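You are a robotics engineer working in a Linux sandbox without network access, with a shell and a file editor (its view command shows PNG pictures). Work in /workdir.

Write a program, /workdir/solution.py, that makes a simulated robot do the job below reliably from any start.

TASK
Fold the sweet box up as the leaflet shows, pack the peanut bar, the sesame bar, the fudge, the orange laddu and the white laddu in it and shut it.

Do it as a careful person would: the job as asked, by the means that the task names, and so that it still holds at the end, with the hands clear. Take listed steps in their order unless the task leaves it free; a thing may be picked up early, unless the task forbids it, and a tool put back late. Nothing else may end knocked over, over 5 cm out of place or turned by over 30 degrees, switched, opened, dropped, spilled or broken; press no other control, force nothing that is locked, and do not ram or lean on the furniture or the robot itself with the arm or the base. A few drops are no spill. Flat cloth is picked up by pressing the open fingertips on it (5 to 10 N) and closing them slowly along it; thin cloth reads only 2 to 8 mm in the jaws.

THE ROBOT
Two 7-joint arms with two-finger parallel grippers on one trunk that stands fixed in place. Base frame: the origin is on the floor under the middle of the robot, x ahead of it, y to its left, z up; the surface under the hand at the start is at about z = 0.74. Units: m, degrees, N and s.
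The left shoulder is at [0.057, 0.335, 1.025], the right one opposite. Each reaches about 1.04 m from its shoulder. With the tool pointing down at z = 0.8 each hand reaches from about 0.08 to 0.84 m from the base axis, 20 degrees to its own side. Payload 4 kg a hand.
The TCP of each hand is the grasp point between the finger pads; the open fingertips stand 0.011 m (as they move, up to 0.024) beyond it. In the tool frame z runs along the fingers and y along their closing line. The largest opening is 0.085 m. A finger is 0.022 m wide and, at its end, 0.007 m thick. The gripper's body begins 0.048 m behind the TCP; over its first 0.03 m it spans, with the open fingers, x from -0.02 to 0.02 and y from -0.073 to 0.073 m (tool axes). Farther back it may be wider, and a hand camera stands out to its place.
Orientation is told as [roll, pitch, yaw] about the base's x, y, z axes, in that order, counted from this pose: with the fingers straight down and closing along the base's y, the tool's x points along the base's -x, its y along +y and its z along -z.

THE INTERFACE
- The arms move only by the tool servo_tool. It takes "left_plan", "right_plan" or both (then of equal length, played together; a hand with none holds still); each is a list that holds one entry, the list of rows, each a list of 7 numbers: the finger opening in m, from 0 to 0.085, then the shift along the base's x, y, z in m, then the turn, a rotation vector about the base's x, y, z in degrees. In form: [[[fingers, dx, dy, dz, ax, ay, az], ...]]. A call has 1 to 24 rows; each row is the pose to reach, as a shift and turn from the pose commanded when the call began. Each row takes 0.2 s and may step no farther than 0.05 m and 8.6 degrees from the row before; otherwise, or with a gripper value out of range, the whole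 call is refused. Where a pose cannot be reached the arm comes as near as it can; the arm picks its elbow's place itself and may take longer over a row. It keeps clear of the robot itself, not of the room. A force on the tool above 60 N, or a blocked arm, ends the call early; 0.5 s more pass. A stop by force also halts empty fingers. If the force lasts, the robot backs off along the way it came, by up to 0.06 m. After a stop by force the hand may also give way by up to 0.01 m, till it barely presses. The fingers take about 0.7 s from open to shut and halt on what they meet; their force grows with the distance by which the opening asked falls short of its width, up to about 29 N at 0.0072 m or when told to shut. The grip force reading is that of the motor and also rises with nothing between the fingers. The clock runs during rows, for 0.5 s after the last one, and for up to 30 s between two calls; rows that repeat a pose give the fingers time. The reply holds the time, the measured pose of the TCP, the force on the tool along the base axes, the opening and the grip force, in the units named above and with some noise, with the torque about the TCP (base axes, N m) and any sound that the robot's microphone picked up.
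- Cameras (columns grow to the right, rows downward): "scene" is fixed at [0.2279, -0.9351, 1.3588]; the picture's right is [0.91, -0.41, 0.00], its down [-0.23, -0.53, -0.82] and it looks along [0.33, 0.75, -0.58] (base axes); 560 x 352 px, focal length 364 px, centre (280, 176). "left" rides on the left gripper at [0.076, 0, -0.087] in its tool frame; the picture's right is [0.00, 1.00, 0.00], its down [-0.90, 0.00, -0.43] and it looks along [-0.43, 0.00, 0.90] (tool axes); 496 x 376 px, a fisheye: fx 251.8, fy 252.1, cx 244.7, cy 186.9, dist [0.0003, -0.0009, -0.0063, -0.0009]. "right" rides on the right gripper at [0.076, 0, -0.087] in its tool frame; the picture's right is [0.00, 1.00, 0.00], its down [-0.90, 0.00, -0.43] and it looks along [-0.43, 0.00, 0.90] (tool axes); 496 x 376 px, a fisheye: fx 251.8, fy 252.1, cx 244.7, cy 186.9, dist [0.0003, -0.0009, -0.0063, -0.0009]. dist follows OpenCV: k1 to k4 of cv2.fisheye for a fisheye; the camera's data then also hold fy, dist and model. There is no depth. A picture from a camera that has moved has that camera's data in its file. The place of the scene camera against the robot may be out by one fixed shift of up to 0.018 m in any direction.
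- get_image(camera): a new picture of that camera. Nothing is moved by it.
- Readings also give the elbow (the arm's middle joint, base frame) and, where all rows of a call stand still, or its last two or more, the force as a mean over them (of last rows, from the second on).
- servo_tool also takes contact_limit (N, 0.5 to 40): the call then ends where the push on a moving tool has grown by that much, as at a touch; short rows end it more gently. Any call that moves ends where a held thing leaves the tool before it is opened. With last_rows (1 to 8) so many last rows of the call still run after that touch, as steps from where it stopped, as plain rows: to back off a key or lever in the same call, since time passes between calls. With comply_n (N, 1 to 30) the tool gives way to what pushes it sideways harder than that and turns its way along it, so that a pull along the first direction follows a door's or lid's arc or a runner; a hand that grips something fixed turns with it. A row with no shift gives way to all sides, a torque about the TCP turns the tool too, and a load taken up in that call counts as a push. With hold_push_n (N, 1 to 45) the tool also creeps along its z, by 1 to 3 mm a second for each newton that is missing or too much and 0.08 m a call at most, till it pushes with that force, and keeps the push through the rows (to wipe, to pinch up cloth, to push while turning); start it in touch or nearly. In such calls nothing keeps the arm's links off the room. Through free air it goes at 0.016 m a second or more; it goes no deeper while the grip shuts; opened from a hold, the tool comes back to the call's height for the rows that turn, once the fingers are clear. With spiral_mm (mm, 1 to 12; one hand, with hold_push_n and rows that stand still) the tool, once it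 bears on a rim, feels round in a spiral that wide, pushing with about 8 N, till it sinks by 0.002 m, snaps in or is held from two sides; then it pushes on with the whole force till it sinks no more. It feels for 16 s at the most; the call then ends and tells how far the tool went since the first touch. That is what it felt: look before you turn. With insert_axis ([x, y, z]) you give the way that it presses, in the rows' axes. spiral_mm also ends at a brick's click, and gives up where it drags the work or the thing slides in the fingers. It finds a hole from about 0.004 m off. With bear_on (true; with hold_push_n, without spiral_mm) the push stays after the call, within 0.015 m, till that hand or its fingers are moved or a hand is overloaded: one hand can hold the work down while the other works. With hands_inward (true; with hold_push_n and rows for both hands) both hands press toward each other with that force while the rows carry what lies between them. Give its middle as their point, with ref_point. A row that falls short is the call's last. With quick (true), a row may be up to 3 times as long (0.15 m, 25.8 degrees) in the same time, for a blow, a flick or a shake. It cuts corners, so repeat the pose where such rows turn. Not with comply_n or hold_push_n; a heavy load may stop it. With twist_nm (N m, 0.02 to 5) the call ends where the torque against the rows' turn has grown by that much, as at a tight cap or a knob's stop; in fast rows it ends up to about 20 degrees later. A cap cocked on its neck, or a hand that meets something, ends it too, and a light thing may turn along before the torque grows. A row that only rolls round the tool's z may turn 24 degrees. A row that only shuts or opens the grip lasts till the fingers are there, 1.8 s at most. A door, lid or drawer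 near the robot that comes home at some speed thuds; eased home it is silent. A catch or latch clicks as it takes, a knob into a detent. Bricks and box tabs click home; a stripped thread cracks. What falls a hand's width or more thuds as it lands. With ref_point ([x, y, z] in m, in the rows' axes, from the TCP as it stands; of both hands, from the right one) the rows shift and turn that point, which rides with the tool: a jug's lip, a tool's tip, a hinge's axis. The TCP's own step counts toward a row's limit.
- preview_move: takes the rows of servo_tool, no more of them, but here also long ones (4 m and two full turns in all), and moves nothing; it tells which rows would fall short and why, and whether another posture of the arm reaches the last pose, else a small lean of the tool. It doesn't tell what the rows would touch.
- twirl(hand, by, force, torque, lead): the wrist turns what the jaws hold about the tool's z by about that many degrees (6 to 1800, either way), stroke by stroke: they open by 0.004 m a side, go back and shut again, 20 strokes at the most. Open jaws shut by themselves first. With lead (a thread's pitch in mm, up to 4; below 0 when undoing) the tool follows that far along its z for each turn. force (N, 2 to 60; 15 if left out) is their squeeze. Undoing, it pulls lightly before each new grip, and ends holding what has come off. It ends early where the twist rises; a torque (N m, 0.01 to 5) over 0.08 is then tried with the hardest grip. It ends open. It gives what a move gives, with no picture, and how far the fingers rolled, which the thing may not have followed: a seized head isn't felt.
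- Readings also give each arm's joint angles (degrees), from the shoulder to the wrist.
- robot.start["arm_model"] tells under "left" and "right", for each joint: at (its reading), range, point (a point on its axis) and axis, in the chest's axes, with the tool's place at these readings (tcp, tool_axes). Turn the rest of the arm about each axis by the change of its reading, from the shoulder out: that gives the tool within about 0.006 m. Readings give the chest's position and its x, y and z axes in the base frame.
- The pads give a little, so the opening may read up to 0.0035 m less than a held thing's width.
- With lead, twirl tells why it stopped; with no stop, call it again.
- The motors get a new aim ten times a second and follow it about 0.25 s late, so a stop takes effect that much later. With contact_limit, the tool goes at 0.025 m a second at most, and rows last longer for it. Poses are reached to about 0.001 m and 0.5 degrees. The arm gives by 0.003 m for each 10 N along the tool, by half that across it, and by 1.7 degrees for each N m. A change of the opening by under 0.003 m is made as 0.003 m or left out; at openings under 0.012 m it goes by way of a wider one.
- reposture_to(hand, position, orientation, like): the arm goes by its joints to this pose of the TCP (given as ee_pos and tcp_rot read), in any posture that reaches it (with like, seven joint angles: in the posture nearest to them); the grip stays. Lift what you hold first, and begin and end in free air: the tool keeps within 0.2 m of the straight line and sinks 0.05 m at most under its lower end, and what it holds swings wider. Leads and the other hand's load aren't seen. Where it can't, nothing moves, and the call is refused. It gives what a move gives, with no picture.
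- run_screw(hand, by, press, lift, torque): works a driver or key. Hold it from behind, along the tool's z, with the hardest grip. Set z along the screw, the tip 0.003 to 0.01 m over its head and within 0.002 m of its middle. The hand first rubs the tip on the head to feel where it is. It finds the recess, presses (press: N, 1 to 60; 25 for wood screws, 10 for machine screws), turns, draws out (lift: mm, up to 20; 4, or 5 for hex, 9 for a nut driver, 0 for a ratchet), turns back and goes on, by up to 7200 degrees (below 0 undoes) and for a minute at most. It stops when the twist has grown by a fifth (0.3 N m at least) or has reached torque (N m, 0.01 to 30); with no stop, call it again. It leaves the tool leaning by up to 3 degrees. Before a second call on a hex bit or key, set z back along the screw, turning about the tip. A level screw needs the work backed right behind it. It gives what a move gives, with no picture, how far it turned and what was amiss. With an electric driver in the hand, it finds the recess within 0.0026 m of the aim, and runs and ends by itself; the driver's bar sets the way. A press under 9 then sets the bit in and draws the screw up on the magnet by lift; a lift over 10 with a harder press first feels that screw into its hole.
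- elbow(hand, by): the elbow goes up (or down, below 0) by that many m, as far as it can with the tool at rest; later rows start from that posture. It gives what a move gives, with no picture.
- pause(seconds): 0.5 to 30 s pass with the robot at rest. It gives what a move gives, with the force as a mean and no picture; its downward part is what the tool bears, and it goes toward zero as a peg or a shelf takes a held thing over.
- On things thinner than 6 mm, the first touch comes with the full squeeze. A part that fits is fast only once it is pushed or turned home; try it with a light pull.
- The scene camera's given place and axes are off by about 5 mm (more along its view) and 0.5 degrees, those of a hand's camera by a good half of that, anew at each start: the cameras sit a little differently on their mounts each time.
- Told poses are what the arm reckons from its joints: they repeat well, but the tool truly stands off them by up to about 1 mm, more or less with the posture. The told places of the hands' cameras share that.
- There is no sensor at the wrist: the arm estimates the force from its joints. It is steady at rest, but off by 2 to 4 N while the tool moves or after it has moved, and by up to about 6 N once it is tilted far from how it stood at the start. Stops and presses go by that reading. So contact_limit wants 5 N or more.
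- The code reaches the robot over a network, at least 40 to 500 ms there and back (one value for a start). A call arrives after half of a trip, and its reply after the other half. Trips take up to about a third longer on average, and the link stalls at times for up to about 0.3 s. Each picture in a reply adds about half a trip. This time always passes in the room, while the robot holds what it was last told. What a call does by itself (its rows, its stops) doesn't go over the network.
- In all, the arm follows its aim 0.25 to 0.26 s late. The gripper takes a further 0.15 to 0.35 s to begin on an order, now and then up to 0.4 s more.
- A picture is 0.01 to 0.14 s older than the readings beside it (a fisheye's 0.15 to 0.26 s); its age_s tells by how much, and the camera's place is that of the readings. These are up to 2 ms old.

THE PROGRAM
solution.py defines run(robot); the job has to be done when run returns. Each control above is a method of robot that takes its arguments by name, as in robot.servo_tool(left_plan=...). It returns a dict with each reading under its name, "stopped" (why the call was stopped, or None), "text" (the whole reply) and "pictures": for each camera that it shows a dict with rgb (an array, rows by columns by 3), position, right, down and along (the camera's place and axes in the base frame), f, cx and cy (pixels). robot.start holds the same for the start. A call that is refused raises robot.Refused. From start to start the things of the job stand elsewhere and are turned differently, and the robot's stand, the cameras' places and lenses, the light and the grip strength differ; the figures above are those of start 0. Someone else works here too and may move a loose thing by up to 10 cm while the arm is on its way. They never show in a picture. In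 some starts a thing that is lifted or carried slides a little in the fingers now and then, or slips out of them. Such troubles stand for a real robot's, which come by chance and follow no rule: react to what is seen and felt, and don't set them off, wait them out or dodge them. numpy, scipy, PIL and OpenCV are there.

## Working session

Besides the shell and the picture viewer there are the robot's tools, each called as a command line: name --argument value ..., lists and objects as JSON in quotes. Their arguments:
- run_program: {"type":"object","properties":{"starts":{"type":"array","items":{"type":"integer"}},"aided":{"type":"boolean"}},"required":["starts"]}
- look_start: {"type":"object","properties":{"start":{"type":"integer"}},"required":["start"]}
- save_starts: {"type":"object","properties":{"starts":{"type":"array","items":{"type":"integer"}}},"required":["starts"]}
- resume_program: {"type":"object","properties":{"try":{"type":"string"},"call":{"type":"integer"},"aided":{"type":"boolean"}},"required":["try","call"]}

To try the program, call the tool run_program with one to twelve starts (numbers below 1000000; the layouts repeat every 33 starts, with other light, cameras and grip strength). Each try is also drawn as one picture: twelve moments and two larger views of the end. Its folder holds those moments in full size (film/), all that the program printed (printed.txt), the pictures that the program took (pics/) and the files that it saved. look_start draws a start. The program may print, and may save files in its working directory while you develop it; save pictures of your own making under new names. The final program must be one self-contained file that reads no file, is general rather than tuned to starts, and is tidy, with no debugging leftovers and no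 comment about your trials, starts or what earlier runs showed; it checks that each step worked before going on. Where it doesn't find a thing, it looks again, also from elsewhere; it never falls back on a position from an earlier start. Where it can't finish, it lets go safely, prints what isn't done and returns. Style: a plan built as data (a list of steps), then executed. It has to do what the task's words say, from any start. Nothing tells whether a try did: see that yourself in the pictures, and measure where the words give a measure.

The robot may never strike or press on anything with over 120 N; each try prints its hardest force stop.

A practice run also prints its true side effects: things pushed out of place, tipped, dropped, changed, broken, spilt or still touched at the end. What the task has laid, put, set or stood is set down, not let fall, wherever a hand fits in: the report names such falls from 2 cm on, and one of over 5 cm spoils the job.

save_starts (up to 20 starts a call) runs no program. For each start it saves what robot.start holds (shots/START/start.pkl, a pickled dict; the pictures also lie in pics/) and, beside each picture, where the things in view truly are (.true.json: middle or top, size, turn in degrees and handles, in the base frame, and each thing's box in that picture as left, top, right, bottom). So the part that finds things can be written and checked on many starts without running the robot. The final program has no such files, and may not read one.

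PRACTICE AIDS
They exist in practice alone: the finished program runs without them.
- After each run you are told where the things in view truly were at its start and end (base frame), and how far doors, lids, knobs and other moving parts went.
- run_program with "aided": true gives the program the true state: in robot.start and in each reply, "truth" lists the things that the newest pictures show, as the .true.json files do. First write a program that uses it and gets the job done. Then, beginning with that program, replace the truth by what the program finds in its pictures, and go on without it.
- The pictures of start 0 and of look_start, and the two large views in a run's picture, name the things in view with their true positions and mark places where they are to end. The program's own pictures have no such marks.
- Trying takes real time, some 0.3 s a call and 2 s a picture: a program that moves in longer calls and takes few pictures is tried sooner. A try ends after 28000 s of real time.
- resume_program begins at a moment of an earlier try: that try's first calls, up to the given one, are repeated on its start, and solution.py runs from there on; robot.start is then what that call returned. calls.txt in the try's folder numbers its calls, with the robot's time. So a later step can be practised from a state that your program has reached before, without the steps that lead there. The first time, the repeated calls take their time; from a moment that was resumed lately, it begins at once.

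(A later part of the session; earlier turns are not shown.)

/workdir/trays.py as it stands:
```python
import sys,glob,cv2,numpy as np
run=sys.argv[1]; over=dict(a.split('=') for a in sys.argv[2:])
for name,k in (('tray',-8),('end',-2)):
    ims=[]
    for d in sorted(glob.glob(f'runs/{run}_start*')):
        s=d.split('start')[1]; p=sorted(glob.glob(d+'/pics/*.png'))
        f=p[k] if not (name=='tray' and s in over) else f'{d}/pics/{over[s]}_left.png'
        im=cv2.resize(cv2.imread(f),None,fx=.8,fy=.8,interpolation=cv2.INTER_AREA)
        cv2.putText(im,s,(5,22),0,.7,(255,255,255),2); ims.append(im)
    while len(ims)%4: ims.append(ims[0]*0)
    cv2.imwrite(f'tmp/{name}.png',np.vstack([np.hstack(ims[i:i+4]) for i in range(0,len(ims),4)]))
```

run_program --starts '[122,123,124,125,126,127,128,129,130,131,132,133]'

```text
start 122: the program ran to its end; ended at 665 s after 404 calls; force stops 0; side effects: none; picture: runs/084_start122/film.png
truly, at the start (base frame, m): sweet box middle [0.66, -0.255, 0.741], turned 152.0 degrees; peanut bar middle [0.747, 0.037, 0.75], turned -31.0 degrees; sweet box inside top [0.659, -0.257, 0.743], turned 152.0 degrees; sesame bar middle [0.76, 0.195, 0.75], turned -120.0 degrees; fudge middle [0.532, -0.028, 0.751], turned -119.0 degrees; orange laddu middle [0.657, 0.158, 0.756], turned -72.0 degrees; white laddu middle [0.66, 0.021, 0.756], turned -109.0 degrees; sweet box right back ear middle [0.5, -0.309, 0.741], turned to 0.0 degrees (shut 90.0, open 0.0); sweet box right side middle [0.556, -0.201, 0.741], turned to 0.0 degrees (shut 90.0, open 0.0); sweet box back wall middle [0.603, -0.364, 0.741], turned to -0.0 degrees (shut 90.0, open 0.0); sweet box right lid wing middle [0.452, -0.42,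 0.741], turned to 0.0 degrees (shut 90.0, open 0.0); sweet box right front ear middle [0.613, -0.093, 0.741], turned to -0.0 degrees (shut 90.0, open 0.0); sweet box lid middle [0.549, -0.467, 0.741], turned to 0.0 degrees (shut 90.0, open 0.0); sweet box front wall middle [0.717, -0.147, 0.741], turned to -0.0 degrees (shut 90.0, open 0.0); sweet box wall top middle [0.73, -0.122, 0.741], turned to -0.0 degrees (shut 90.0, open 0.0); sweet box left back ear middle [0.707, -0.418, 0.741], turned to 0.0 degrees (shut 90.0, open 0.0)
truly, at the end (base frame, m): sweet box inside top [0.563, -0.102, 0.743], turned -180.0 degrees; sweet box wall top middle [0.563, -0.006, 0.793], turned to 87.5 degrees (shut 90.0, open 0.0); sweet box front wall middle [0.563, -0.003, 0.767], turned to 89.4 degrees (shut 90.0, open 0.0); sweet box inner wall middle [0.563, -0.01, 0.768], turned to 91.6 degrees (shut 90.0, open 0.0); sweet box lid flap middle [0.563, -0.014, 0.767], turned to 86.9 degrees (shut 90.0, open 0.0); sweet box back wall middle [0.564, -0.197, 0.767], turned to 88.3 degrees (shut 90.0, open 0.0); sweet box lid middle [0.563, -0.106, 0.79], turned to 93.0 degrees (shut 90.0, open 0.0); sweet box right lid wing middle [0.476, -0.104, 0.77], turned to 90.2 degrees (shut 90.0, open 0.0); sweet box right side middle [0.472, -0.1, 0.767], turned to 89.4 degrees (shut 90.0, open 0.0); sweet box left lid wing middle [0.651, -0.103, 0.77], turned to 89.3 degrees (shut 90.0, open 0.0); sweet box left side middle [0.655, -0.1, 0.767], turned to 89.4 degrees (shut 90.0, open 0.0)
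truly, parts that move: sweet box right back ear turns from 90 (shut) to 0 (open) degrees: 0 at the start, -78.9 to 172 on the way, 89.5 at the end; sweet box right side turns from 90 (shut) to 0 (open) degrees: 0 at the start, 0 to 161.5 on the way, 89.4 at the end; sweet box back wall turns from 90 (shut) to 0 (open) degrees: -0 at the start, -0.9 to 90.5 on the way, 88.3 at the end; sweet box right lid wing turns from 90 (shut) to 0 (open) degrees: 0 at the start, 0 to 167.4 on the way, 90.2 at the end; sweet box right front ear turns from 90 (shut) to 0 (open) degrees: -0 at the start, -78.9 to 133.3 on the way, 89.6 at the end; sweet box lid turns from 90 (shut) to 0 (open) degrees: 0 at the start, -1.5 to 93 on the way, 93 at the end; sweet box front wall turns from 90 (shut) to 0 (open) degrees: -0 at the start, -0 to 91.7 on the way, 89.4 at the end; sweet box wall top turns from 90 (shut) to 0 (open) degrees: -0 at the start, -0 to 90.4 on the way, 87.5 at the end
The box is folded, packed and shut.

start 123: the program ran to its end; ended at 622 s after 374 calls; force stops 0; side effects: none; picture: runs/084_start123/film.png
truly, at the start (base frame, m): sweet box middle [0.647, -0.104, 0.741], turned -153.0 degrees; peanut bar middle [0.57, 0.208, 0.75], turned 105.0 degrees; sweet box inside top [0.648, -0.105, 0.743], turned -153.0 degrees; sesame bar middle [0.524, 0.118, 0.75], turned -106.0 degrees; fudge middle [0.552, 0.305, 0.751], turned 145.0 degrees; orange laddu middle [0.721, 0.168, 0.756], turned -2.0 degrees; white laddu middle [0.681, 0.273, 0.756], turned 124.0 degrees; sweet box right side middle [0.543, -0.157, 0.741], turned to 0.0 degrees (shut 90.0, open 0.0); sweet box right front ear middle [0.487, -0.048, 0.741], turned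 to -0.0 degrees (shut 90.0, open 0.0); sweet box right back ear middle [0.598, -0.265, 0.741], turned to 0.0 degrees (shut 90.0, open 0.0); sweet box front wall middle [0.592, 0.005, 0.741], turned to -0.0 degrees (shut 90.0, open 0.0); sweet box back wall middle [0.703, -0.212, 0.741], turned to -0.0 degrees (shut 90.0, open 0.0); sweet box wall top middle [0.579, 0.031, 0.741], turned to -0.0 degrees (shut 90.0, open 0.0); sweet box inner wall middle [0.566, 0.056, 0.741], turned to 0.0 degrees (shut 90.0, open 0.0); sweet box left side middle [0.752, -0.05, 0.741], turned to 0.0 degrees (shut 90.0, open 0.0); sweet box right lid wing middle [0.662, -0.368, 0.741], turned to 0.0 degrees (shut 90.0, open 0.0)
truly, at the end (base frame, m): sweet box inside top [0.569, -0.097, 0.743], turned 180.0 degrees; sweet box wall top middle [0.569, -0.002, 0.793], turned to 87.3 degrees (shut 90.0, open 0.0); sweet box front wall middle [0.569, 0.001, 0.767], turned to 89.4 degrees (shut 90.0, open 0.0); sweet box inner wall middle [0.569, -0.006, 0.768], turned to 91.9 degrees (shut 90.0, open 0.0); sweet box lid flap middle [0.569, -0.01, 0.769], turned to 88.3 degrees (shut 90.0, open 0.0); sweet box back wall middle [0.568, -0.193, 0.767], turned to 89.2 degrees (shut 90.0, open 0.0); sweet box lid middle [0.569, -0.101, 0.791], turned to 91.7 degrees (shut 90.0, open 0.0); sweet box right lid wing middle [0.483, -0.098, 0.771], turned to 95.0 degrees (shut 90.0, open 0.0); sweet box right side middle [0.477, -0.095, 0.767], turned to 89.3 degrees (shut 90.0, open 0.0); sweet box left lid wing middle [0.656, -0.099, 0.771], turned to 89.4 degrees (shut 90.0, open 0.0); sweet box left side middle [0.66, -0.096, 0.767], turned to 89.3 degrees (shut 90.0, open 0.0); leaflet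 middle [0.983, -0.04, 0.873], turned -77.0 degrees
truly, parts that move: sweet box right side turns from 90 (shut) to 0 (open) degrees: 0 at the start, 0 to 161.1 on the way, 89.3 at the end; sweet box right front ear turns from 90 (shut) to 0 (open) degrees: -0 at the start, -78.4 to 132.3 on the way, 89.6 at the end; sweet box right back ear turns from 90 (shut) to 0 (open) degrees: 0 at the start, -78.4 to 172 on the way, 89.5 at the end; sweet box front wall turns from 90 (shut) to 0 (open) degrees: -0 at the start, -0 to 91.8 on the way, 89.4 at the end; sweet box back wall turns from 90 (shut) to 0 (open) degrees: -0 at the start, -1 to 90.5 on the way, 89.2 at the end; sweet box wall top turns from 90 (shut) to 0 (open) degrees: -0 at the start, -0 to 89.8 on the way, 87.3 at the end; sweet box inner wall turns from 90 (shut) to 0 (open) degrees: 0 at the start, 0 to 121 on the way, 91.9 at the end; sweet box left side turns from 90 (shut) to 0 (open) degrees: 0 at the start, 0 to 160.9 on the way, 89.3 at the end
pack the sesame bar: the sesame bar has been moved
The box is folded, packed and shut.

start 124: the program ran to its end; ended at 691 s after 398 calls; force stops 0; side effects: none; picture: runs/084_start124/film.png
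truly, at the start (base frame, m): sweet box middle [0.649, -0.227, 0.741], turned -180.0 degrees; peanut bar middle [0.791, 0.273, 0.75], turned 2.0 degrees; sweet box inside top [0.649, -0.228, 0.743], turned -180.0 degrees; sesame bar middle [0.796, 0.085, 0.75], turned 179.0 degrees; fudge middle [0.968, 0.068, 0.751], turned -98.0 degrees; orange laddu middle [0.728, 0.105, 0.756], turned -65.0 degrees; white laddu middle [0.714, 0.24, 0.756], turned 57.0 degrees; sweet box right side middle [0.532, -0.227, 0.741], turned to 0.0 degrees (shut 90.0, open 0.0); sweet box right front ear middle [0.531, -0.105, 0.741], turned to -0.0 degrees (shut 90.0, open 0.0); sweet box right back ear middle [0.533, -0.349, 0.741], turned to 0.0 degrees (shut 90.0, open 0.0); sweet box front wall middle [0.648, -0.104, 0.741], turned to -0.0 degrees (shut 90.0, open 0.0); sweet box wall top middle [0.648, -0.075, 0.741], turned to -0.0 degrees (shut 90.0, open 0.0); sweet box inner wall middle [0.648, -0.047, 0.741], turned to 0.0 degrees (shut 90.0, open 0.0); sweet box back wall middle [0.65, -0.349, 0.741], turned to -0.0 degrees (shut 90.0, open 0.0)
truly, at the end (base frame, m): sweet box inside top [0.588, -0.082, 0.743], turned 179.0 degrees; sweet box wall top middle [0.59, 0.014, 0.793], turned to 87.9 degrees (shut 90.0, open 0.0); sweet box front wall middle [0.59, 0.017, 0.767], turned to 89.4 degrees (shut 90.0, open 0.0); sweet box inner wall middle [0.59, 0.01, 0.768], turned to 91.3 degrees (shut 90.0, open 0.0); sweet box lid flap middle [0.59, 0.006, 0.769], turned to 88.0 degrees (shut 90.0, open 0.0); sweet box back wall middle [0.587, -0.177, 0.767], turned to 88.8 degrees (shut 90.0, open 0.0); sweet box lid middle [0.588, -0.086, 0.791], turned to 92.0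 degrees (shut 90.0, open 0.0); sweet box right lid wing middle [0.502, -0.081, 0.771], turned to 90.8 degrees (shut 90.0, open 0.0); sweet box right side middle [0.497, -0.078, 0.767], turned to 89.3 degrees (shut 90.0, open 0.0); sweet box left lid wing middle [0.676, -0.084, 0.771], turned to 89.5 degrees (shut 90.0, open 0.0); sweet box left side middle [0.68, -0.081, 0.767], turned to 89.3 degrees (shut 90.0, open 0.0)
truly, parts that move: sweet box right side turns from 90 (shut) to 0 (open) degrees: 0 at the start, 0 to 161.3 on the way, 89.3 at the end; sweet box right front ear turns from 90 (shut) to 0 (open) degrees: -0 at the start, -77.5 to 131.8 on the way, 89.6 at the end; sweet box right back ear turns from 90 (shut) to 0 (open) degrees: 0 at the start, -77.4 to 172 on the way, 89.5 at the end; sweet box front wall turns from 90 (shut) to 0 (open) degrees: -0 at the start, -0 to 92.1 on the way, 89.4 at the end; sweet box wall top turns from 90 (shut) to 0 (open) degrees: -0 at the start, -0 to 90.6 on the way, 87.9 at the end; sweet box inner wall turns from 90 (shut) to 0 (open) degrees: 0 at the start, 0 to 120.8 on the way, 91.3 at the end; sweet box back wall turns from 90 (shut) to 0 (open) degrees: -0 at the start, -1.6 to 90.5 on the way, 88.8 at the end; sweet box right lid wing turns from 90 (shut) to 0 (open) degrees: 0 at the start, 0 to 167.4 on the way, 90.8 at the end
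The box is folded, packed and shut.

start 125: the program ran to its end; ended at 572 s after 377 calls; force stops 0; side effects: none; picture: runs/084_start125/film.png
truly, at the start (base frame, m): sweet box middle [0.584, -0.167, 0.741], turned -178.0 degrees; peanut bar middle [0.784, 0.134, 0.75], turned 159.0 degrees; sweet box inside top [0.584, -0.169, 0.743], turned -178.0 degrees; sesame bar middle [0.768, 0.013, 0.75], turned -95.0 degrees; fudge middle [0.479, 0.092, 0.751], turned -108.0 degrees; orange laddu middle [0.628, 0.31, 0.756], turned 68.0 degrees; white laddu middle [0.589, 0.217, 0.756], turned -34.0 degrees; sweet box right side middle [0.466, -0.172, 0.741], turned to 0.0 degrees (shut 90.0, open 0.0); sweet box right back ear middle [0.472, -0.293, 0.741], turned to 0.0 degrees (shut 90.0, open 0.0); sweet box back wall middle [0.589, -0.289, 0.741], turned to -0.0 degrees (shut 90.0, open 0.0); sweet box right front ear middle [0.462, -0.049, 0.741], turned to -0.0 degrees (shut 90.0, open 0.0); sweet box front wall middle [0.579, -0.045, 0.741], turned to -0.0 degrees (shut 90.0, open 0.0); sweet box wall top middle [0.577, -0.016, 0.741], turned to -0.0 degrees (shut 90.0, open 0.0); sweet box left side middle [0.701, -0.162, 0.741], turned to 0.0 degrees (shut 90.0, open 0.0); sweet box inner wall middle [0.576, 0.012, 0.741], turned to 0.0 degrees (shut 90.0, open 0.0); sweet box left back ear middle [0.705, -0.284, 0.741], turned to 0.0 degrees (shut 90.0, open 0.0)
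truly, at the end (base frame, m): sweet box inside top [0.524, -0.15, 0.743], turned 179.0 degrees; sweet box wall top middle [0.525, -0.054, 0.793], turned to 89.5 degrees (shut 90.0, open 0.0); sweet box front wall middle [0.525, -0.051, 0.767], turned to 89.4 degrees (shut 90.0, open 0.0); sweet box inner wall middle [0.525, -0.058, 0.767], turned to 89.7 degrees (shut 90.0, open 0.0); sweet box lid flap middle [0.525, -0.063, 0.768], turned to 86.3 degrees (shut 90.0, open 0.0); sweet box back wall middle [0.523, -0.246, 0.767], turned to 87.6 degrees (shut 90.0, open 0.0); sweet box lid middle [0.524, -0.155, 0.791], turned to 93.5 degrees (shut 90.0, open 0.0); sweet box right lid wing middle [0.437, -0.151, 0.771], turned to 89.1 degrees (shut 90.0, open 0.0); sweet box right side middle [0.432, -0.147, 0.767], turned to 89.4 degrees (shut 90.0, open 0.0); sweet box left lid wing middle [0.611, -0.153, 0.771], turned to 88.7 degrees (shut 90.0, open 0.0); sweet box left side middle [0.616, -0.149, 0.767], turned to 89.4 degrees (shut 90.0, open 0.0)
truly, parts that move: sweet box right side turns from 90 (shut) to 0 (open) degrees: 0 at the start, 0 to 161.4 on the way, 89.4 at the end; sweet box right back ear turns from 90 (shut) to 0 (open) degrees: 0 at the start, -78.9 to 172 on the way, 89.5 at the end; sweet box back wall turns from 90 (shut) to 0 (open) degrees: -0 at the start, -1.2 to 90.5 on the way, 87.6 at the end; sweet box right front ear turns from 90 (shut) to 0 (open) degrees: -0 at the start, -78.9 to 131.9 on the way, 89.6 at the end; sweet box front wall turns from 90 (shut) to 0 (open) degrees: -0 at the start, -0 to 91.7 on the way, 89.4 at the end; sweet box wall top turns from 90 (shut) to 0 (open) degrees: -0 at the start, -0 to 92.3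 on the way, 89.5 at the end; sweet box left side turns from 90 (shut) to 0 (open) degrees: 0 at the start, 0 to 160.9 on the way, 89.4 at the end; sweet box inner wall turns from 90 (shut) to 0 (open) degrees: 0 at the start, 0 to 120.7 on the way, 89.7 at the end
The box is folded, packed and shut.

start 126: the program ran to its end; ended at 723 s after 382 calls; force stops 0; side effects: none; picture: runs/084_start126/film.png
truly, at the start (base frame, m): sweet box middle [0.573, -0.265, 0.741], turned 179.0 degrees; peanut bar middle [0.648, 0.063, 0.75], turned 45.0 degrees; sweet box inside top [0.573, -0.267, 0.743], turned 179.0 degrees; sesame bar middle [0.775, -0.005, 0.75], turned 148.0 degrees; fudge middle [0.547, 0.063, 0.751], turned 117.0 degrees; orange laddu middle [0.558, 0.239, 0.756], turned 4.0 degrees; white laddu middle [0.826, 0.159, 0.756], turned -86.0 degrees; sweet box right side middle [0.455, -0.263, 0.741], turned to 0.0 degrees (shut 90.0, open 0.0); sweet box right front ear middle [0.458, -0.14, 0.741], turned to -0.0 degrees (shut 90.0, open 0.0); sweet box front wall middle [0.575, -0.143, 0.741], turned to -0.0 degrees (shut 90.0, open 0.0); sweet box wall top middle [0.576, -0.114, 0.741], turned to -0.0 degrees (shut 90.0, open 0.0); sweet box inner wall middle [0.576, -0.086, 0.741], turned to 0.0 degrees (shut 90.0, open 0.0); sweet box right back ear middle [0.453, -0.385, 0.741], turned to 0.0 degrees (shut 90.0, open 0.0); sweet box back wall middle [0.57, -0.388, 0.741], turned to -0.0 degrees (shut 90.0, open 0.0); sweet box left side middle [0.69, -0.268, 0.741], turned to 0.0 degrees (shut 90.0, open 0.0); sweet box left front ear middle [0.692, -0.145, 0.741], turned to -0.0 degrees (shut 90.0, open 0.0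)
truly, at the end (base frame, m): sweet box inside top [0.518, -0.158, 0.743], turned 179.0 degrees; sweet box wall top middle [0.52, -0.062, 0.793], turned to 89.7 degrees (shut 90.0, open 0.0); sweet box front wall middle [0.52, -0.059, 0.767], turned to 89.4 degrees (shut 90.0, open 0.0); sweet box inner wall middle [0.52, -0.066, 0.767], turned to 89.5 degrees (shut 90.0, open 0.0); sweet box lid flap middle [0.52, -0.071, 0.768], turned to 86.3 degrees (shut 90.0, open 0.0); sweet box back wall middle [0.517, -0.254, 0.767], turned to 87.6 degrees (shut 90.0, open 0.0); sweet box lid middle [0.518, -0.163, 0.791], turned to 93.4 degrees (shut 90.0, open 0.0); sweet box right lid wing middle [0.432, -0.159, 0.771], turned to 91.9 degrees (shut 90.0, open 0.0); sweet box right side middle [0.427, -0.154, 0.767], turned to 89.4 degrees (shut 90.0, open 0.0); sweet box left lid wing middle [0.605, -0.161, 0.771], turned to 90.1 degrees (shut 90.0, open 0.0); sweet box left side middle [0.61, -0.157, 0.767], turned to 89.4 degrees (shut 90.0, open 0.0); leaflet middle [0.924, -0.293, 0.873], turned -81.0 degrees
truly, parts that move: sweet box right side turns from 90 (shut) to 0 (open) degrees: 0 at the start, 0 to 161.6 on the way, 89.4 at the end; sweet box right front ear turns from 90 (shut) to 0 (open) degrees: -0 at the start, -78.9 to 134.5 on the way, 89.6 at the end; sweet box front wall turns from 90 (shut) to 0 (open) degrees: -0 at the start, -0 to 92 on the way, 89.4 at the end; sweet box wall top turns from 90 (shut) to 0 (open) degrees: -0 at the start, -0 to 92.2 on the way, 89.7 at the end; sweet box inner wall turns from 90 (shut) to 0 (open) degrees: 0 at the start, 0 to 120.7 on the way, 89.5 at the end; sweet box right back ear turns from 90 (shut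) to 0 (open) degrees: 0 at the start, -78.9 to 172 on the way, 89.5 at the end; sweet box back wall turns from 90 (shut) to 0 (open) degrees: -0 at the start, -1 to 90.5 on the way, 87.6 at the end; sweet box left side turns from 90 (shut) to 0 (open) degrees: 0 at the start, 0 to 160.6 on the way, 89.4 at the end
The box is folded, packed and shut.

start 127: the program ran to its end; ended at 613 s after 394 calls; force stops 0; side effects: none; picture: runs/084_start127/film.png
truly, at the start (base frame, m): sweet box middle [0.578, -0.043, 0.741], turned -175.0 degrees; peanut bar middle [0.718, 0.148, 0.75], turned 42.0 degrees; sweet box inside top [0.578, -0.045, 0.743], turned -175.0 degrees; sesame bar middle [0.894, 0.159, 0.75], turned -14.0 degrees; fudge middle [0.773, 0.291, 0.751], turned 177.0 degrees; orange laddu middle [0.611, 0.351, 0.756], turned -93.0 degrees; white laddu middle [0.564, 0.218, 0.756], turned 1.0 degrees; sweet box right side middle [0.462, -0.054, 0.741], turned to 0.0 degrees (shut 90.0, open 0.0); sweet box right back ear middle [0.473, -0.176, 0.741], turned to 0.0 degrees (shut 90.0, open 0.0); sweet box back wall middle [0.59, -0.165, 0.741], turned to -0.0 degrees (shut 90.0, open 0.0); sweet box right front ear middle [0.45, 0.068, 0.741], turned to -0.0 degrees (shut 90.0, open 0.0); sweet box inner wall middle [0.561, 0.136, 0.741], turned to 0.0 degrees (shut 90.0, open 0.0); sweet box right lid wing middle [0.495, -0.295, 0.741], turned to 0.0 degrees (shut 90.0, open 0.0); sweet box wall top middle [0.564, 0.107, 0.741], turned to -0.0 degrees (shut 90.0, open 0.0); sweet box front wall middle [0.567, 0.078, 0.741], turned to -0.0 degrees (shut 90.0, open 0.0); sweet box lid middle [0.601, -0.281, 0.741],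 turned to 0.0 degrees (shut 90.0, open 0.0)
truly, at the end (base frame, m): sweet box inside top [0.519, -0.158, 0.743], turned 179.0 degrees; sweet box wall top middle [0.52, -0.063, 0.793], turned to 88.6 degrees (shut 90.0, open 0.0); sweet box front wall middle [0.52, -0.059, 0.767], turned to 89.4 degrees (shut 90.0, open 0.0); sweet box inner wall middle [0.52, -0.067, 0.768], turned to 90.6 degrees (shut 90.0, open 0.0); sweet box lid flap middle [0.52, -0.071, 0.768], turned to 86.4 degrees (shut 90.0, open 0.0); sweet box back wall middle [0.518, -0.254, 0.767], turned to 87.6 degrees (shut 90.0, open 0.0); sweet box lid middle [0.519, -0.163, 0.791], turned to 93.4 degrees (shut 90.0, open 0.0); sweet box right lid wing middle [0.433, -0.159, 0.771], turned to 93.7 degrees (shut 90.0, open 0.0); sweet box right side middle [0.427, -0.155, 0.767], turned to 89.4 degrees (shut 90.0, open 0.0); sweet box left lid wing middle [0.606, -0.161, 0.771], turned to 89.1 degrees (shut 90.0, open 0.0); sweet box left side middle [0.61, -0.157, 0.767], turned to 89.4 degrees (shut 90.0, open 0.0); leaflet middle [0.913, -0.148, 0.873], turned -104.0 degrees
truly, parts that move: sweet box right side turns from 90 (shut) to 0 (open) degrees: 0 at the start, 0 to 161.5 on the way, 89.4 at the end; sweet box right back ear turns from 90 (shut) to 0 (open) degrees: 0 at the start, -78.9 to 172 on the way, 89.5 at the end; sweet box back wall turns from 90 (shut) to 0 (open) degrees: -0 at the start, -1.1 to 90.5 on the way, 87.6 at the end; sweet box right front ear turns from 90 (shut) to 0 (open) degrees: -0 at the start, -78.9 to 133.4 on the way, 89.6 at the end; sweet box inner wall turns from 90 (shut) to 0 (open) degrees: 0 at the start, 0 to 120 on the way, 90.6 at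 the end; sweet box right lid wing turns from 90 (shut) to 0 (open) degrees: 0 at the start, 0 to 172 on the way, 93.7 at the end; sweet box wall top turns from 90 (shut) to 0 (open) degrees: -0 at the start, -0 to 91.6 on the way, 88.6 at the end; sweet box front wall turns from 90 (shut) to 0 (open) degrees: -0 at the start, -0 to 91.7 on the way, 89.4 at the end
pack the fudge: the fudge has been moved
The box is folded, packed and shut.

start 128: the program ran to its end; ended at 661 s after 393 calls; force stops 0; side effects: none; picture: runs/084_start128/film.png
truly, at the start (base frame, m): sweet box middle [0.639, -0.202, 0.741], turned -173.0 degrees; peanut bar middle [0.682, 0.074, 0.75], turned -79.0 degrees; sweet box inside top [0.639, -0.204, 0.743], turned -173.0 degrees; sesame bar middle [0.591, 0.171, 0.75], turned -28.0 degrees; fudge middle [0.844, 0.193, 0.751], turned -98.0 degrees; orange laddu middle [0.502, 0.168, 0.756], turned -63.0 degrees; white laddu middle [0.678, 0.278, 0.756], turned -19.0 degrees; sweet box right side middle [0.523, -0.217, 0.741], turned to 0.0 degrees (shut 90.0, open 0.0); sweet box right front ear middle [0.508, -0.095, 0.741], turned to -0.0 degrees (shut 90.0, open 0.0); sweet box right back ear middle [0.538, -0.337, 0.741], turned to 0.0 degrees (shut 90.0, open 0.0); sweet box front wall middle [0.624, -0.081, 0.741], turned to -0.0 degrees (shut 90.0, open 0.0); sweet box back wall middle [0.654, -0.323, 0.741], turned to -0.0 degrees (shut 90.0, open 0.0); sweet box wall top middle [0.62, -0.052, 0.741], turned to -0.0 degrees (shut 90.0, open 0.0); sweet box inner wall middle [0.617, -0.024, 0.741], turned to 0.0 degrees (shut 90.0, open 0.0); sweet box left side middle [0.755, -0.188, 0.741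], turned to 0.0 degrees (shut 90.0, open 0.0); sweet box right lid wing middle [0.563, -0.456, 0.741], turned to 0.0 degrees (shut 90.0, open 0.0)
truly, at the end (base frame, m): sweet box inside top [0.569, -0.113, 0.743], turned -180.0 degrees; sweet box wall top middle [0.569, -0.018, 0.793], turned to 86.8 degrees (shut 90.0, open 0.0); sweet box front wall middle [0.569, -0.015, 0.767], turned to 89.4 degrees (shut 90.0, open 0.0); sweet box inner wall middle [0.569, -0.022, 0.768], turned to 92.4 degrees (shut 90.0, open 0.0); sweet box lid flap middle [0.569, -0.026, 0.769], turned to 86.5 degrees (shut 90.0, open 0.0); sweet box back wall middle [0.569, -0.209, 0.767], turned to 87.6 degrees (shut 90.0, open 0.0); sweet box lid middle [0.569, -0.119, 0.791], turned to 93.3 degrees (shut 90.0, open 0.0); sweet box right lid wing middle [0.483, -0.116, 0.771], turned to 93.3 degrees (shut 90.0, open 0.0); sweet box right side middle [0.477, -0.112, 0.767], turned to 89.4 degrees (shut 90.0, open 0.0); sweet box left lid wing middle [0.656, -0.115, 0.771], turned to 89.9 degrees (shut 90.0, open 0.0); sweet box left side middle [0.661, -0.112, 0.767], turned to 89.4 degrees (shut 90.0, open 0.0)
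truly, parts that move: sweet box right side turns from 90 (shut) to 0 (open) degrees: 0 at the start, 0 to 161.3 on the way, 89.4 at the end; sweet box right front ear turns from 90 (shut) to 0 (open) degrees: -0 at the start, -78.8 to 133.3 on the way, 89.6 at the end; sweet box right back ear turns from 90 (shut) to 0 (open) degrees: 0 at the start, -78.8 to 172 on the way, 89.5 at the end; sweet box front wall turns from 90 (shut) to 0 (open) degrees: -0 at the start, -0 to 92 on the way, 89.4 at the end; sweet box back wall turns from 90 (shut) to 0 (open) degrees: -0 at the start, -1 to 90.5 on the way, 87.6 at the end; sweet box wall top turns from 90 (shut) to 0 (open) degrees: -0 at the start, -0 to 91.3 on the way, 86.8 at the end; sweet box inner wall turns from 90 (shut) to 0 (open) degrees: 0 at the start, 0 to 120.8 on the way, 92.4 at the end; sweet box left side turns from 90 (shut) to 0 (open) degrees: 0 at the start, 0 to 160.6 on the way, 89.4 at the end
pack the peanut bar: the peanut bar hasn't arrived
The box is folded, packed and shut.

start 129: the program ran to its end; ended at 555 s after 358 calls; force stops 0; side effects: none; picture: runs/084_start129/film.png
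truly, at the start (base frame, m): sweet box middle [0.605, -0.137, 0.741], turned -176.0 degrees; peanut bar middle [0.722, 0.238, 0.75], turned -105.0 degrees; sweet box inside top [0.605, -0.139, 0.743], turned -176.0 degrees; sesame bar middle [0.848, 0.177, 0.75], turned 112.0 degrees; fudge middle [0.585, 0.223, 0.751], turned 12.0 degrees; orange laddu middle [0.558, 0.139, 0.756], turned 113.0 degrees; white laddu middle [0.678, 0.141, 0.756], turned -75.0 degrees; sweet box right side middle [0.488, -0.146, 0.741], turned to 0.0 degrees (shut 90.0, open 0.0); sweet box right front ear middle [0.479, -0.024, 0.741], turned to -0.0 degrees (shut 90.0, open 0.0); sweet box right back ear middle [0.498, -0.267, 0.741], turned to 0.0 degrees (shut 90.0, open 0.0); sweet box inner wall middle [0.592, 0.042, 0.741], turned to 0.0 degrees (shut 90.0, open 0.0); sweet box wall top middle [0.594, 0.014, 0.741], turned to -0.0 degrees (shut 90.0, open 0.0); sweet box front wall middle [0.596, -0.015, 0.741], turned to -0.0 degrees (shut 90.0, open 0.0); sweet box back wall middle [0.614, -0.259, 0.741], turned to -0.0 degrees (shut 90.0, open 0.0); sweet box right lid wing middle [0.516, -0.387, 0.741], turned to 0.0 degrees (shut 90.0, open 0.0); sweet box left front ear middle [0.713, -0.006, 0.741], turned to -0.0 degrees (shut 90.0, open 0.0)
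truly, at the end (base frame, m): sweet box inside top [0.565, -0.101, 0.743], turned 180.0 degrees; sweet box wall top middle [0.566, -0.005, 0.793], turned to 88.5 degrees (shut 90.0, open 0.0); sweet box front wall middle [0.566, -0.002, 0.767], turned to 89.4 degrees (shut 90.0, open 0.0); sweet box inner wall middle [0.566, -0.009, 0.768], turned to 90.7 degrees (shut 90.0, open 0.0); sweet box lid flap middle [0.566, -0.014, 0.767], turned to 86.1 degrees (shut 90.0, open 0.0); sweet box back wall middle [0.564, -0.196, 0.767], turned to 87.6 degrees (shut 90.0, open 0.0); sweet box lid middle [0.565, -0.106, 0.79], turned to 93.7 degrees (shut 90.0, open 0.0); sweet box right lid wing middle [0.478, -0.102, 0.77], turned to 89.3 degrees (shut 90.0, open 0.0); sweet box right side middle [0.473, -0.098, 0.767], turned to 89.5 degrees (shut 90.0, open 0.0); sweet box left lid wing middle [0.652, -0.104, 0.77], turned to 89.0 degrees (shut 90.0, open 0.0); sweet box left side middle [0.657, -0.1, 0.767], turned to 89.5 degrees (shut 90.0, open 0.0); leaflet middle [0.964, -0.255, 0.873], turned -93.0 degrees
truly, parts that move: sweet box right side turns from 90 (shut) to 0 (open) degrees: 0 at the start, 0 to 161.6 on the way, 89.5 at the end; sweet box right front ear turns from 90 (shut) to 0 (open) degrees: -0 at the start, -78.9 to 133.3 on the way, 89.6 at the end; sweet box right back ear turns from 90 (shut) to 0 (open) degrees: 0 at the start, -78.9 to 172 on the way, 89.6 at the end; sweet box inner wall turns from 90 (shut) to 0 (open) degrees: 0 at the start, 0 to 120.2 on the way, 90.7 at the end; sweet box wall top turns from 90 (shut) to 0 (open) degrees: -0 at the start, -0 to 91.2 on the way, 88.5 at the end; sweet box front wall turns from 90 (shut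) to 0 (open) degrees: -0 at the start, -0 to 91.9 on the way, 89.4 at the end; sweet box back wall turns from 90 (shut) to 0 (open) degrees: -0 at the start, -1 to 90.5 on the way, 87.6 at the end; sweet box right lid wing turns from 90 (shut) to 0 (open) degrees: 0 at the start, 0 to 168.1 on the way, 89.3 at the end
The box is folded, packed and shut.

start 130: the program ran to its end; ended at 682 s after 404 calls; force stops 0; side effects: none; picture: runs/084_start130/film.png
truly, at the start (base frame, m): sweet box middle [0.657, -0.264, 0.741], turned 179.0 degrees; peanut bar middle [0.668, 0.03, 0.75], turned 24.0 degrees; sweet box inside top [0.657, -0.265, 0.743], turned 179.0 degrees; sesame bar middle [0.742, 0.245, 0.75], turned 71.0 degrees; fudge middle [0.563, 0.061, 0.751], turned 139.0 degrees; orange laddu middle [0.81, 0.063, 0.756], turned 83.0 degrees; white laddu middle [0.695, 0.156, 0.756], turned -118.0 degrees; sweet box right front ear middle [0.542, -0.14, 0.741], turned to -0.0 degrees (shut 90.0, open 0.0); sweet box right side middle [0.54, -0.262, 0.741], turned to 0.0 degrees (shut 90.0, open 0.0); sweet box front wall middle [0.659, -0.141, 0.741], turned to -0.0 degrees (shut 90.0, open 0.0); sweet box wall top middle [0.659, -0.113, 0.741], turned to -0.0 degrees (shut 90.0, open 0.0); sweet box inner wall middle [0.659, -0.084, 0.741], turned to 0.0 degrees (shut 90.0, open 0.0); sweet box right back ear middle [0.538, -0.384, 0.741], turned to 0.0 degrees (shut 90.0, open 0.0); sweet box back wall middle [0.655, -0.386, 0.741], turned to -0.0 degrees (shut 90.0, open 0.0); sweet box left front ear middle [0.776, -0.143, 0.741], turned to -0.0 degrees (shut 90.0, open 0.0); sweet box left side middle [0.774, -0.265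, 0.741], turned to 0.0 degrees (shut 90.0, open 0.0)
truly, at the end (base frame, m): sweet box inside top [0.57, -0.094, 0.743], turned 180.0 degrees; sweet box wall top middle [0.57, 0.001, 0.792], turned to 93.1 degrees (shut 90.0, open 0.0); sweet box front wall middle [0.57, 0.005, 0.767], turned to 89.5 degrees (shut 90.0, open 0.0); sweet box inner wall middle [0.57, -0.003, 0.767], turned to 86.1 degrees (shut 90.0, open 0.0); sweet box lid flap middle [0.57, -0.007, 0.768], turned to 86.3 degrees (shut 90.0, open 0.0); sweet box back wall middle [0.569, -0.19, 0.767], turned to 87.6 degrees (shut 90.0, open 0.0); sweet box lid middle [0.57, -0.099, 0.791], turned to 93.4 degrees (shut 90.0, open 0.0); sweet box right lid wing middle [0.483, -0.096, 0.771], turned to 91.7 degrees (shut 90.0, open 0.0); sweet box right side middle [0.478, -0.092, 0.767], turned to 89.7 degrees (shut 90.0, open 0.0); sweet box left lid wing middle [0.657, -0.097, 0.771], turned to 89.2 degrees (shut 90.0, open 0.0); sweet box left side middle [0.661, -0.093, 0.767], turned to 89.7 degrees (shut 90.0, open 0.0); leaflet middle [0.959, -0.183, 0.873], turned -92.0 degrees
truly, parts that move: sweet box right front ear turns from 90 (shut) to 0 (open) degrees: -0 at the start, -78.9 to 133.5 on the way, 89.6 at the end; sweet box right side turns from 90 (shut) to 0 (open) degrees: 0 at the start, 0 to 161.5 on the way, 89.7 at the end; sweet box front wall turns from 90 (shut) to 0 (open) degrees: -0 at the start, -0 to 91.7 on the way, 89.5 at the end; sweet box wall top turns from 90 (shut) to 0 (open) degrees: -0 at the start, -0 to 96.6 on the way, 93.1 at the end; sweet box inner wall turns from 90 (shut) to 0 (open) degrees: 0 at the start, 0 to 109.9 on the way, 86.1 at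 the end; sweet box right back ear turns from 90 (shut) to 0 (open) degrees: 0 at the start, -78.9 to 172 on the way, 89.4 at the end; sweet box back wall turns from 90 (shut) to 0 (open) degrees: -0 at the start, -0.3 to 90.5 on the way, 87.6 at the end; sweet box left front ear turns from 90 (shut) to 0 (open) degrees: -0 at the start, -75.5 to 131.4 on the way, 89.6 at the end
shut the lid: the lid has come up again
shut the lid: the box isn't where it was
The box is folded, packed and shut.

start 131: the program ran to its end; ended at 633 s after 383 calls; force stops 0; side effects: none; picture: runs/084_start131/film.png
truly, at the start (base frame, m): sweet box middle [0.631, -0.218, 0.741], turned 145.0 degrees; peanut bar middle [0.682, 0.175, 0.75], turned 68.0 degrees; sweet box inside top [0.63, -0.219, 0.743], turned 145.0 degrees; sesame bar middle [0.551, 0.331, 0.75], turned 139.0 degrees; fudge middle [0.634, 0.043, 0.751], turned 115.0 degrees; orange laddu middle [0.548, 0.127, 0.756], turned -81.0 degrees; white laddu middle [0.737, 0.086, 0.756], turned 122.0 degrees; sweet box right back ear middle [0.465, -0.251, 0.741], turned to 0.0 degrees (shut 90.0, open 0.0); sweet box right side middle [0.535, -0.151, 0.741], turned to 0.0 degrees (shut 90.0, open 0.0); sweet box right lid wing middle [0.404, -0.355, 0.741], turned to 0.0 degrees (shut 90.0, open 0.0); sweet box back wall middle [0.561, -0.318, 0.741], turned to -0.0 degrees (shut 90.0, open 0.0); sweet box right front ear middle [0.606, -0.051, 0.741], turned to -0.0 degrees (shut 90.0, open 0.0); sweet box lid middle [0.494, -0.414, 0.741], turned to 0.0 degrees (shut 90.0, open 0.0); sweet box front wall middle [0.701, -0.118, 0.741], turned to -0.0 degrees (shut 90.0, open 0.0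); sweet box wall top middle [0.718, -0.094, 0.741], turned to -0.0 degrees (shut 90.0, open 0.0)
truly, at the end (base frame, m): sweet box wall top middle [0.516, -0.051, 0.793], turned to 87.7 degrees (shut 90.0, open 0.0); sweet box front wall middle [0.516, -0.048, 0.767], turned to 89.4 degrees (shut 90.0, open 0.0); sweet box lid flap middle [0.516, -0.059, 0.77], turned to 87.7 degrees (shut 90.0, open 0.0); sweet box inner wall middle [0.516, -0.055, 0.768], turned to 91.5 degrees (shut 90.0, open 0.0); sweet box back wall middle [0.516, -0.242, 0.767], turned to 88.3 degrees (shut 90.0, open 0.0); sweet box lid middle [0.516, -0.151, 0.792], turned to 92.1 degrees (shut 90.0, open 0.0); sweet box right lid wing middle [0.431, -0.147, 0.772], turned to 95.2 degrees (shut 90.0, open 0.0); sweet box right side middle [0.424, -0.144, 0.767], turned to 89.3 degrees (shut 90.0, open 0.0); sweet box left lid wing middle [0.603, -0.148, 0.772], turned to 89.5 degrees (shut 90.0, open 0.0); sweet box left side middle [0.608, -0.145, 0.767], turned to 89.3 degrees (shut 90.0, open 0.0)
truly, parts that move: sweet box right back ear turns from 90 (shut) to 0 (open) degrees: 0 at the start, -78.9 to 172 on the way, 90.2 at the end; sweet box right side turns from 90 (shut) to 0 (open) degrees: 0 at the start, 0 to 161.6 on the way, 89.3 at the end; sweet box right lid wing turns from 90 (shut) to 0 (open) degrees: 0 at the start, 0 to 172 on the way, 95.2 at the end; sweet box back wall turns from 90 (shut) to 0 (open) degrees: -0 at the start, -0.8 to 90.5 on the way, 88.3 at the end; sweet box right front ear turns from 90 (shut) to 0 (open) degrees: -0 at the start, -78.9 to 133.7 on the way, 89.6 at the end; sweet box lid turns from 90 (shut) to 0 (open) degrees: 0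 at the start, -1.5 to 92.1 on the way, 92.1 at the end; sweet box front wall turns from 90 (shut) to 0 (open) degrees: -0 at the start, -0 to 91.7 on the way, 89.4 at the end; sweet box wall top turns from 90 (shut) to 0 (open) degrees: -0 at the start, -0 to 90.6 on the way, 87.7 at the end
The box is folded, packed and shut.

start 132: the program ran to its end; ended at 714 s after 369 calls; force stops 0; side effects: none; picture: runs/084_start132/film.png
truly, at the start (base frame, m): sweet box middle [0.576, -0.261, 0.741], turned -168.0 degrees; peanut bar middle [0.748, 0.195, 0.75], turned -121.0 degrees; sweet box inside top [0.576, -0.262, 0.743], turned -168.0 degrees; sesame bar middle [0.549, 0.277, 0.75], turned 161.0 degrees; fudge middle [0.521, 0.137, 0.751], turned 123.0 degrees; orange laddu middle [0.523, 0.026, 0.756], turned -5.0 degrees; white laddu middle [0.687, 0.113, 0.756], turned 163.0 degrees; sweet box right side middle [0.461, -0.285, 0.741], turned to 0.0 degrees (shut 90.0, open 0.0); sweet box right front ear middle [0.437, -0.165, 0.741], turned to -0.0 degrees (shut 90.0, open 0.0); sweet box front wall middle [0.551, -0.141, 0.741], turned to -0.0 degrees (shut 90.0, open 0.0); sweet box wall top middle [0.545, -0.113, 0.741], turned to -0.0 degrees (shut 90.0, open 0.0); sweet box inner wall middle [0.539, -0.085, 0.741], turned to 0.0 degrees (shut 90.0, open 0.0); sweet box right back ear middle [0.486, -0.404, 0.741], turned to 0.0 degrees (shut 90.0, open 0.0); sweet box back wall middle [0.601, -0.38, 0.741], turned to -0.0 degrees (shut 90.0, open 0.0); sweet box left side middle [0.691, -0.237, 0.741], turned to 0.0 degrees (shut 90.0, open 0.0); sweet box left front ear middle [0.666, -0.117, 0.741], turned to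 -0.0 degrees (shut 90.0, open 0.0)
truly, at the end (base frame, m): sweet box inside top [0.469, -0.188, 0.743], turned -179.0 degrees; sweet box wall top middle [0.468, -0.093, 0.792], turned to 93.1 degrees (shut 90.0, open 0.0); sweet box front wall middle [0.468, -0.09, 0.767], turned to 89.5 degrees (shut 90.0, open 0.0); sweet box lid flap middle [0.468, -0.101, 0.769], turned to 86.5 degrees (shut 90.0, open 0.0); sweet box inner wall middle [0.468, -0.097, 0.767], turned to 86.1 degrees (shut 90.0, open 0.0); sweet box back wall middle [0.47, -0.284, 0.767], turned to 87.6 degrees (shut 90.0, open 0.0); sweet box lid middle [0.469, -0.194, 0.791], turned to 93.2 degrees (shut 90.0, open 0.0); sweet box right lid wing middle [0.384, -0.191, 0.771], turned to 96.7 degrees (shut 90.0, open 0.0); sweet box right side middle [0.377, -0.188, 0.767], turned to 89.7 degrees (shut 90.0, open 0.0); sweet box left lid wing middle [0.556, -0.19, 0.771], turned to 90.5 degrees (shut 90.0, open 0.0); sweet box left side middle [0.561, -0.186, 0.767], turned to 89.7 degrees (shut 90.0, open 0.0)
truly, parts that move: sweet box right side turns from 90 (shut) to 0 (open) degrees: 0 at the start, 0 to 161.4 on the way, 89.7 at the end; sweet box right front ear turns from 90 (shut) to 0 (open) degrees: -0 at the start, -78.9 to 133 on the way, 89.6 at the end; sweet box front wall turns from 90 (shut) to 0 (open) degrees: -0 at the start, -0 to 91.5 on the way, 89.5 at the end; sweet box wall top turns from 90 (shut) to 0 (open) degrees: -0 at the start, -0 to 94.9 on the way, 93.1 at the end; sweet box inner wall turns from 90 (shut) to 0 (open) degrees: 0 at the start, 0 to 110.2 on the way, 86.1 at the end; sweet box right back ear turns from 90 (shut) to 0 (open) degrees: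 0 at the start, -78.9 to 172 on the way, 89.5 at the end; sweet box back wall turns from 90 (shut) to 0 (open) degrees: -0 at the start, -0.6 to 90.5 on the way, 87.6 at the end; sweet box left side turns from 90 (shut) to 0 (open) degrees: 0 at the start, 0 to 161.2 on the way, 89.7 at the end
The box is folded, packed and shut.

start 133: the program ran to its end; ended at 716 s after 392 calls; force stops 0; side effects: wj sesame was dropped, not set down; sesame bar was let fall 7 cm into its place; picture: runs/084_start133/film.png
truly, at the start (base frame, m): sweet box middle [0.596, -0.326, 0.741], turned 172.0 degrees; peanut bar middle [0.62, 0.061, 0.75], turned 104.0 degrees; sweet box inside top [0.596, -0.328, 0.743], turned 172.0 degrees; sesame bar middle [0.528, 0.067, 0.75], turned -9.0 degrees; fudge middle [0.634, 0.146, 0.751], turned 8.0 degrees; orange laddu middle [0.517, 0.189, 0.756], turned -37.0 degrees; white laddu middle [0.756, 0.044, 0.756], turned -58.0 degrees; sweet box right side middle [0.48, -0.31, 0.741], turned to 0.0 degrees (shut 90.0, open 0.0); sweet box right front ear middle [0.496, -0.189, 0.741], turned to -0.0 degrees (shut 90.0, open 0.0); sweet box right back ear middle [0.463, -0.431, 0.741], turned to 0.0 degrees (shut 90.0, open 0.0); sweet box front wall middle [0.612, -0.205, 0.741], turned to -0.0 degrees (shut 90.0, open 0.0); sweet box back wall middle [0.579, -0.447, 0.741], turned to -0.0 degrees (shut 90.0, open 0.0); sweet box wall top middle [0.616, -0.177, 0.741], turned to -0.0 degrees (shut 90.0, open 0.0); sweet box inner wall middle [0.62, -0.148, 0.741], turned to 0.0 degrees (shut 90.0, open 0.0); sweet box right lid wing middle [0.457, -0.552, 0.741], turned to 0.0 degrees (shut 90.0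, open 0.0); sweet box left side middle [0.712, -0.342, 0.741], turned to 0.0 degrees (shut 90.0, open 0.0)
truly, at the end (base frame, m): sweet box middle [0.522, -0.153, 0.741], turned -180.0 degrees; peanut bar middle [0.551, -0.19, 0.753], turned 0.0 degrees; sweet box inside top [0.522, -0.154, 0.743], turned -180.0 degrees; sesame bar middle [0.493, -0.117, 0.753], turned 0.0 degrees; fudge middle [0.634, 0.146, 0.751], turned 8.0 degrees; orange laddu middle [0.517, 0.189, 0.756], turned -37.0 degrees; white laddu middle [0.756, 0.044, 0.756], turned -58.0 degrees; sweet box lid flap middle [0.522, -0.464, 0.869], turned to 43.6 degrees (shut 90.0, open 0.0); sweet box right lid wing middle [0.436, -0.37, 0.826], turned to 93.1 degrees (shut 90.0, open 0.0); sweet box left lid wing middle [0.609, -0.37, 0.826], turned to 89.8 degrees (shut 90.0, open 0.0); sweet box lid middle [0.522, -0.376, 0.807], turned to 0.9 degrees (shut 90.0, open 0.0); sweet box wall top middle [0.522, -0.059, 0.792], turned to 93.2 degrees (shut 90.0, open 0.0); sweet box front wall middle [0.522, -0.056, 0.767], turned to 89.5 degrees (shut 90.0, open 0.0); sweet box inner wall middle [0.522, -0.063, 0.767], turned to 85.9 degrees (shut 90.0, open 0.0); sweet box left front ear middle [0.584, -0.059, 0.767], turned to 89.6 degrees (shut 90.0, open 0.0); sweet box back wall middle [0.522, -0.272, 0.753], turned to 26.7 degrees (shut 90.0, open 0.0)
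truly, parts that move: sweet box right side turns from 90 (shut) to 0 (open) degrees: 0 at the start, 0 to 161.6 on the way, 89.7 at the end; sweet box right front ear turns from 90 (shut) to 0 (open) degrees: -0 at the start, -78.9 to 133.2 on the way, 89.6 at the end; sweet box right back ear turns from 90 (shut) to 0 (open) degrees: 0 at the start, -78.9 to 172 on the way, 89.6 at the end; sweet box front wall turns from 90 (shut) to 0 (open) degrees: -0 at the start, -0 to 91.6 on the way, 89.5 at the end; sweet box back wall turns from 90 (shut) to 0 (open) degrees: -0 at the start, -1 to 27 on the way, 26.7 at the end; sweet box wall top turns from 90 (shut) to 0 (open) degrees: -0 at the start, -0 to 96.8 on the way, 93.2 at the end; sweet box inner wall turns from 90 (shut) to 0 (open) degrees: 0 at the start, 0 to 109.7 on the way, 85.9 at the end; sweet box right lid wing turns from 90 (shut) to 0 (open) degrees: 0 at the start, 0 to 172 on the way, 93.1 at the end
pack the sesame bar: not found: sesame bar
pack the sesame bar: not found: sesame bar
pack the sesame bar: not found: sesame bar
pack the sesame bar: not found: sesame bar
Not done: pack the sesame bar; pack the fudge; pack the orange laddu; pack the white laddu; shut the lid
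```

```bash
cd /workdir && for d in runs/084*; do echo "$d: $(tr '\n' '|' < $d/printed.txt)"; done; python3 trays.py 084
```

```text
runs/084_start122: The box is folded, packed and shut.|
runs/084_start123: pack the sesame bar: the sesame bar has been moved|The box is folded, packed and shut.|
runs/084_start124: The box is folded, packed and shut.|
runs/084_start125: The box is folded, packed and shut.|
runs/084_start126: The box is folded, packed and shut.|
runs/084_start127: pack the fudge: the fudge has been moved|The box is folded, packed and shut.|
runs/084_start128: pack the peanut bar: the peanut bar hasn't arrived|The box is folded, packed and shut.|
runs/084_start129: The box is folded, packed and shut.|
runs/084_start130: shut the lid: the lid has come up again|shut the lid: the box isn't where it was|The box is folded, packed and shut.|
runs/084_start131: The box is folded, packed and shut.|
runs/084_start132: The box is folded, packed and shut.|
runs/084_start133: pack the sesame bar: not found: sesame bar|pack the sesame bar: not found: sesame bar|pack the sesame bar: not found: sesame bar|pack the sesame bar: not found: sesame bar|Not done: pack the sesame bar; pack the fudge; pack the orange laddu; pack the white laddu; shut the lid|
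```

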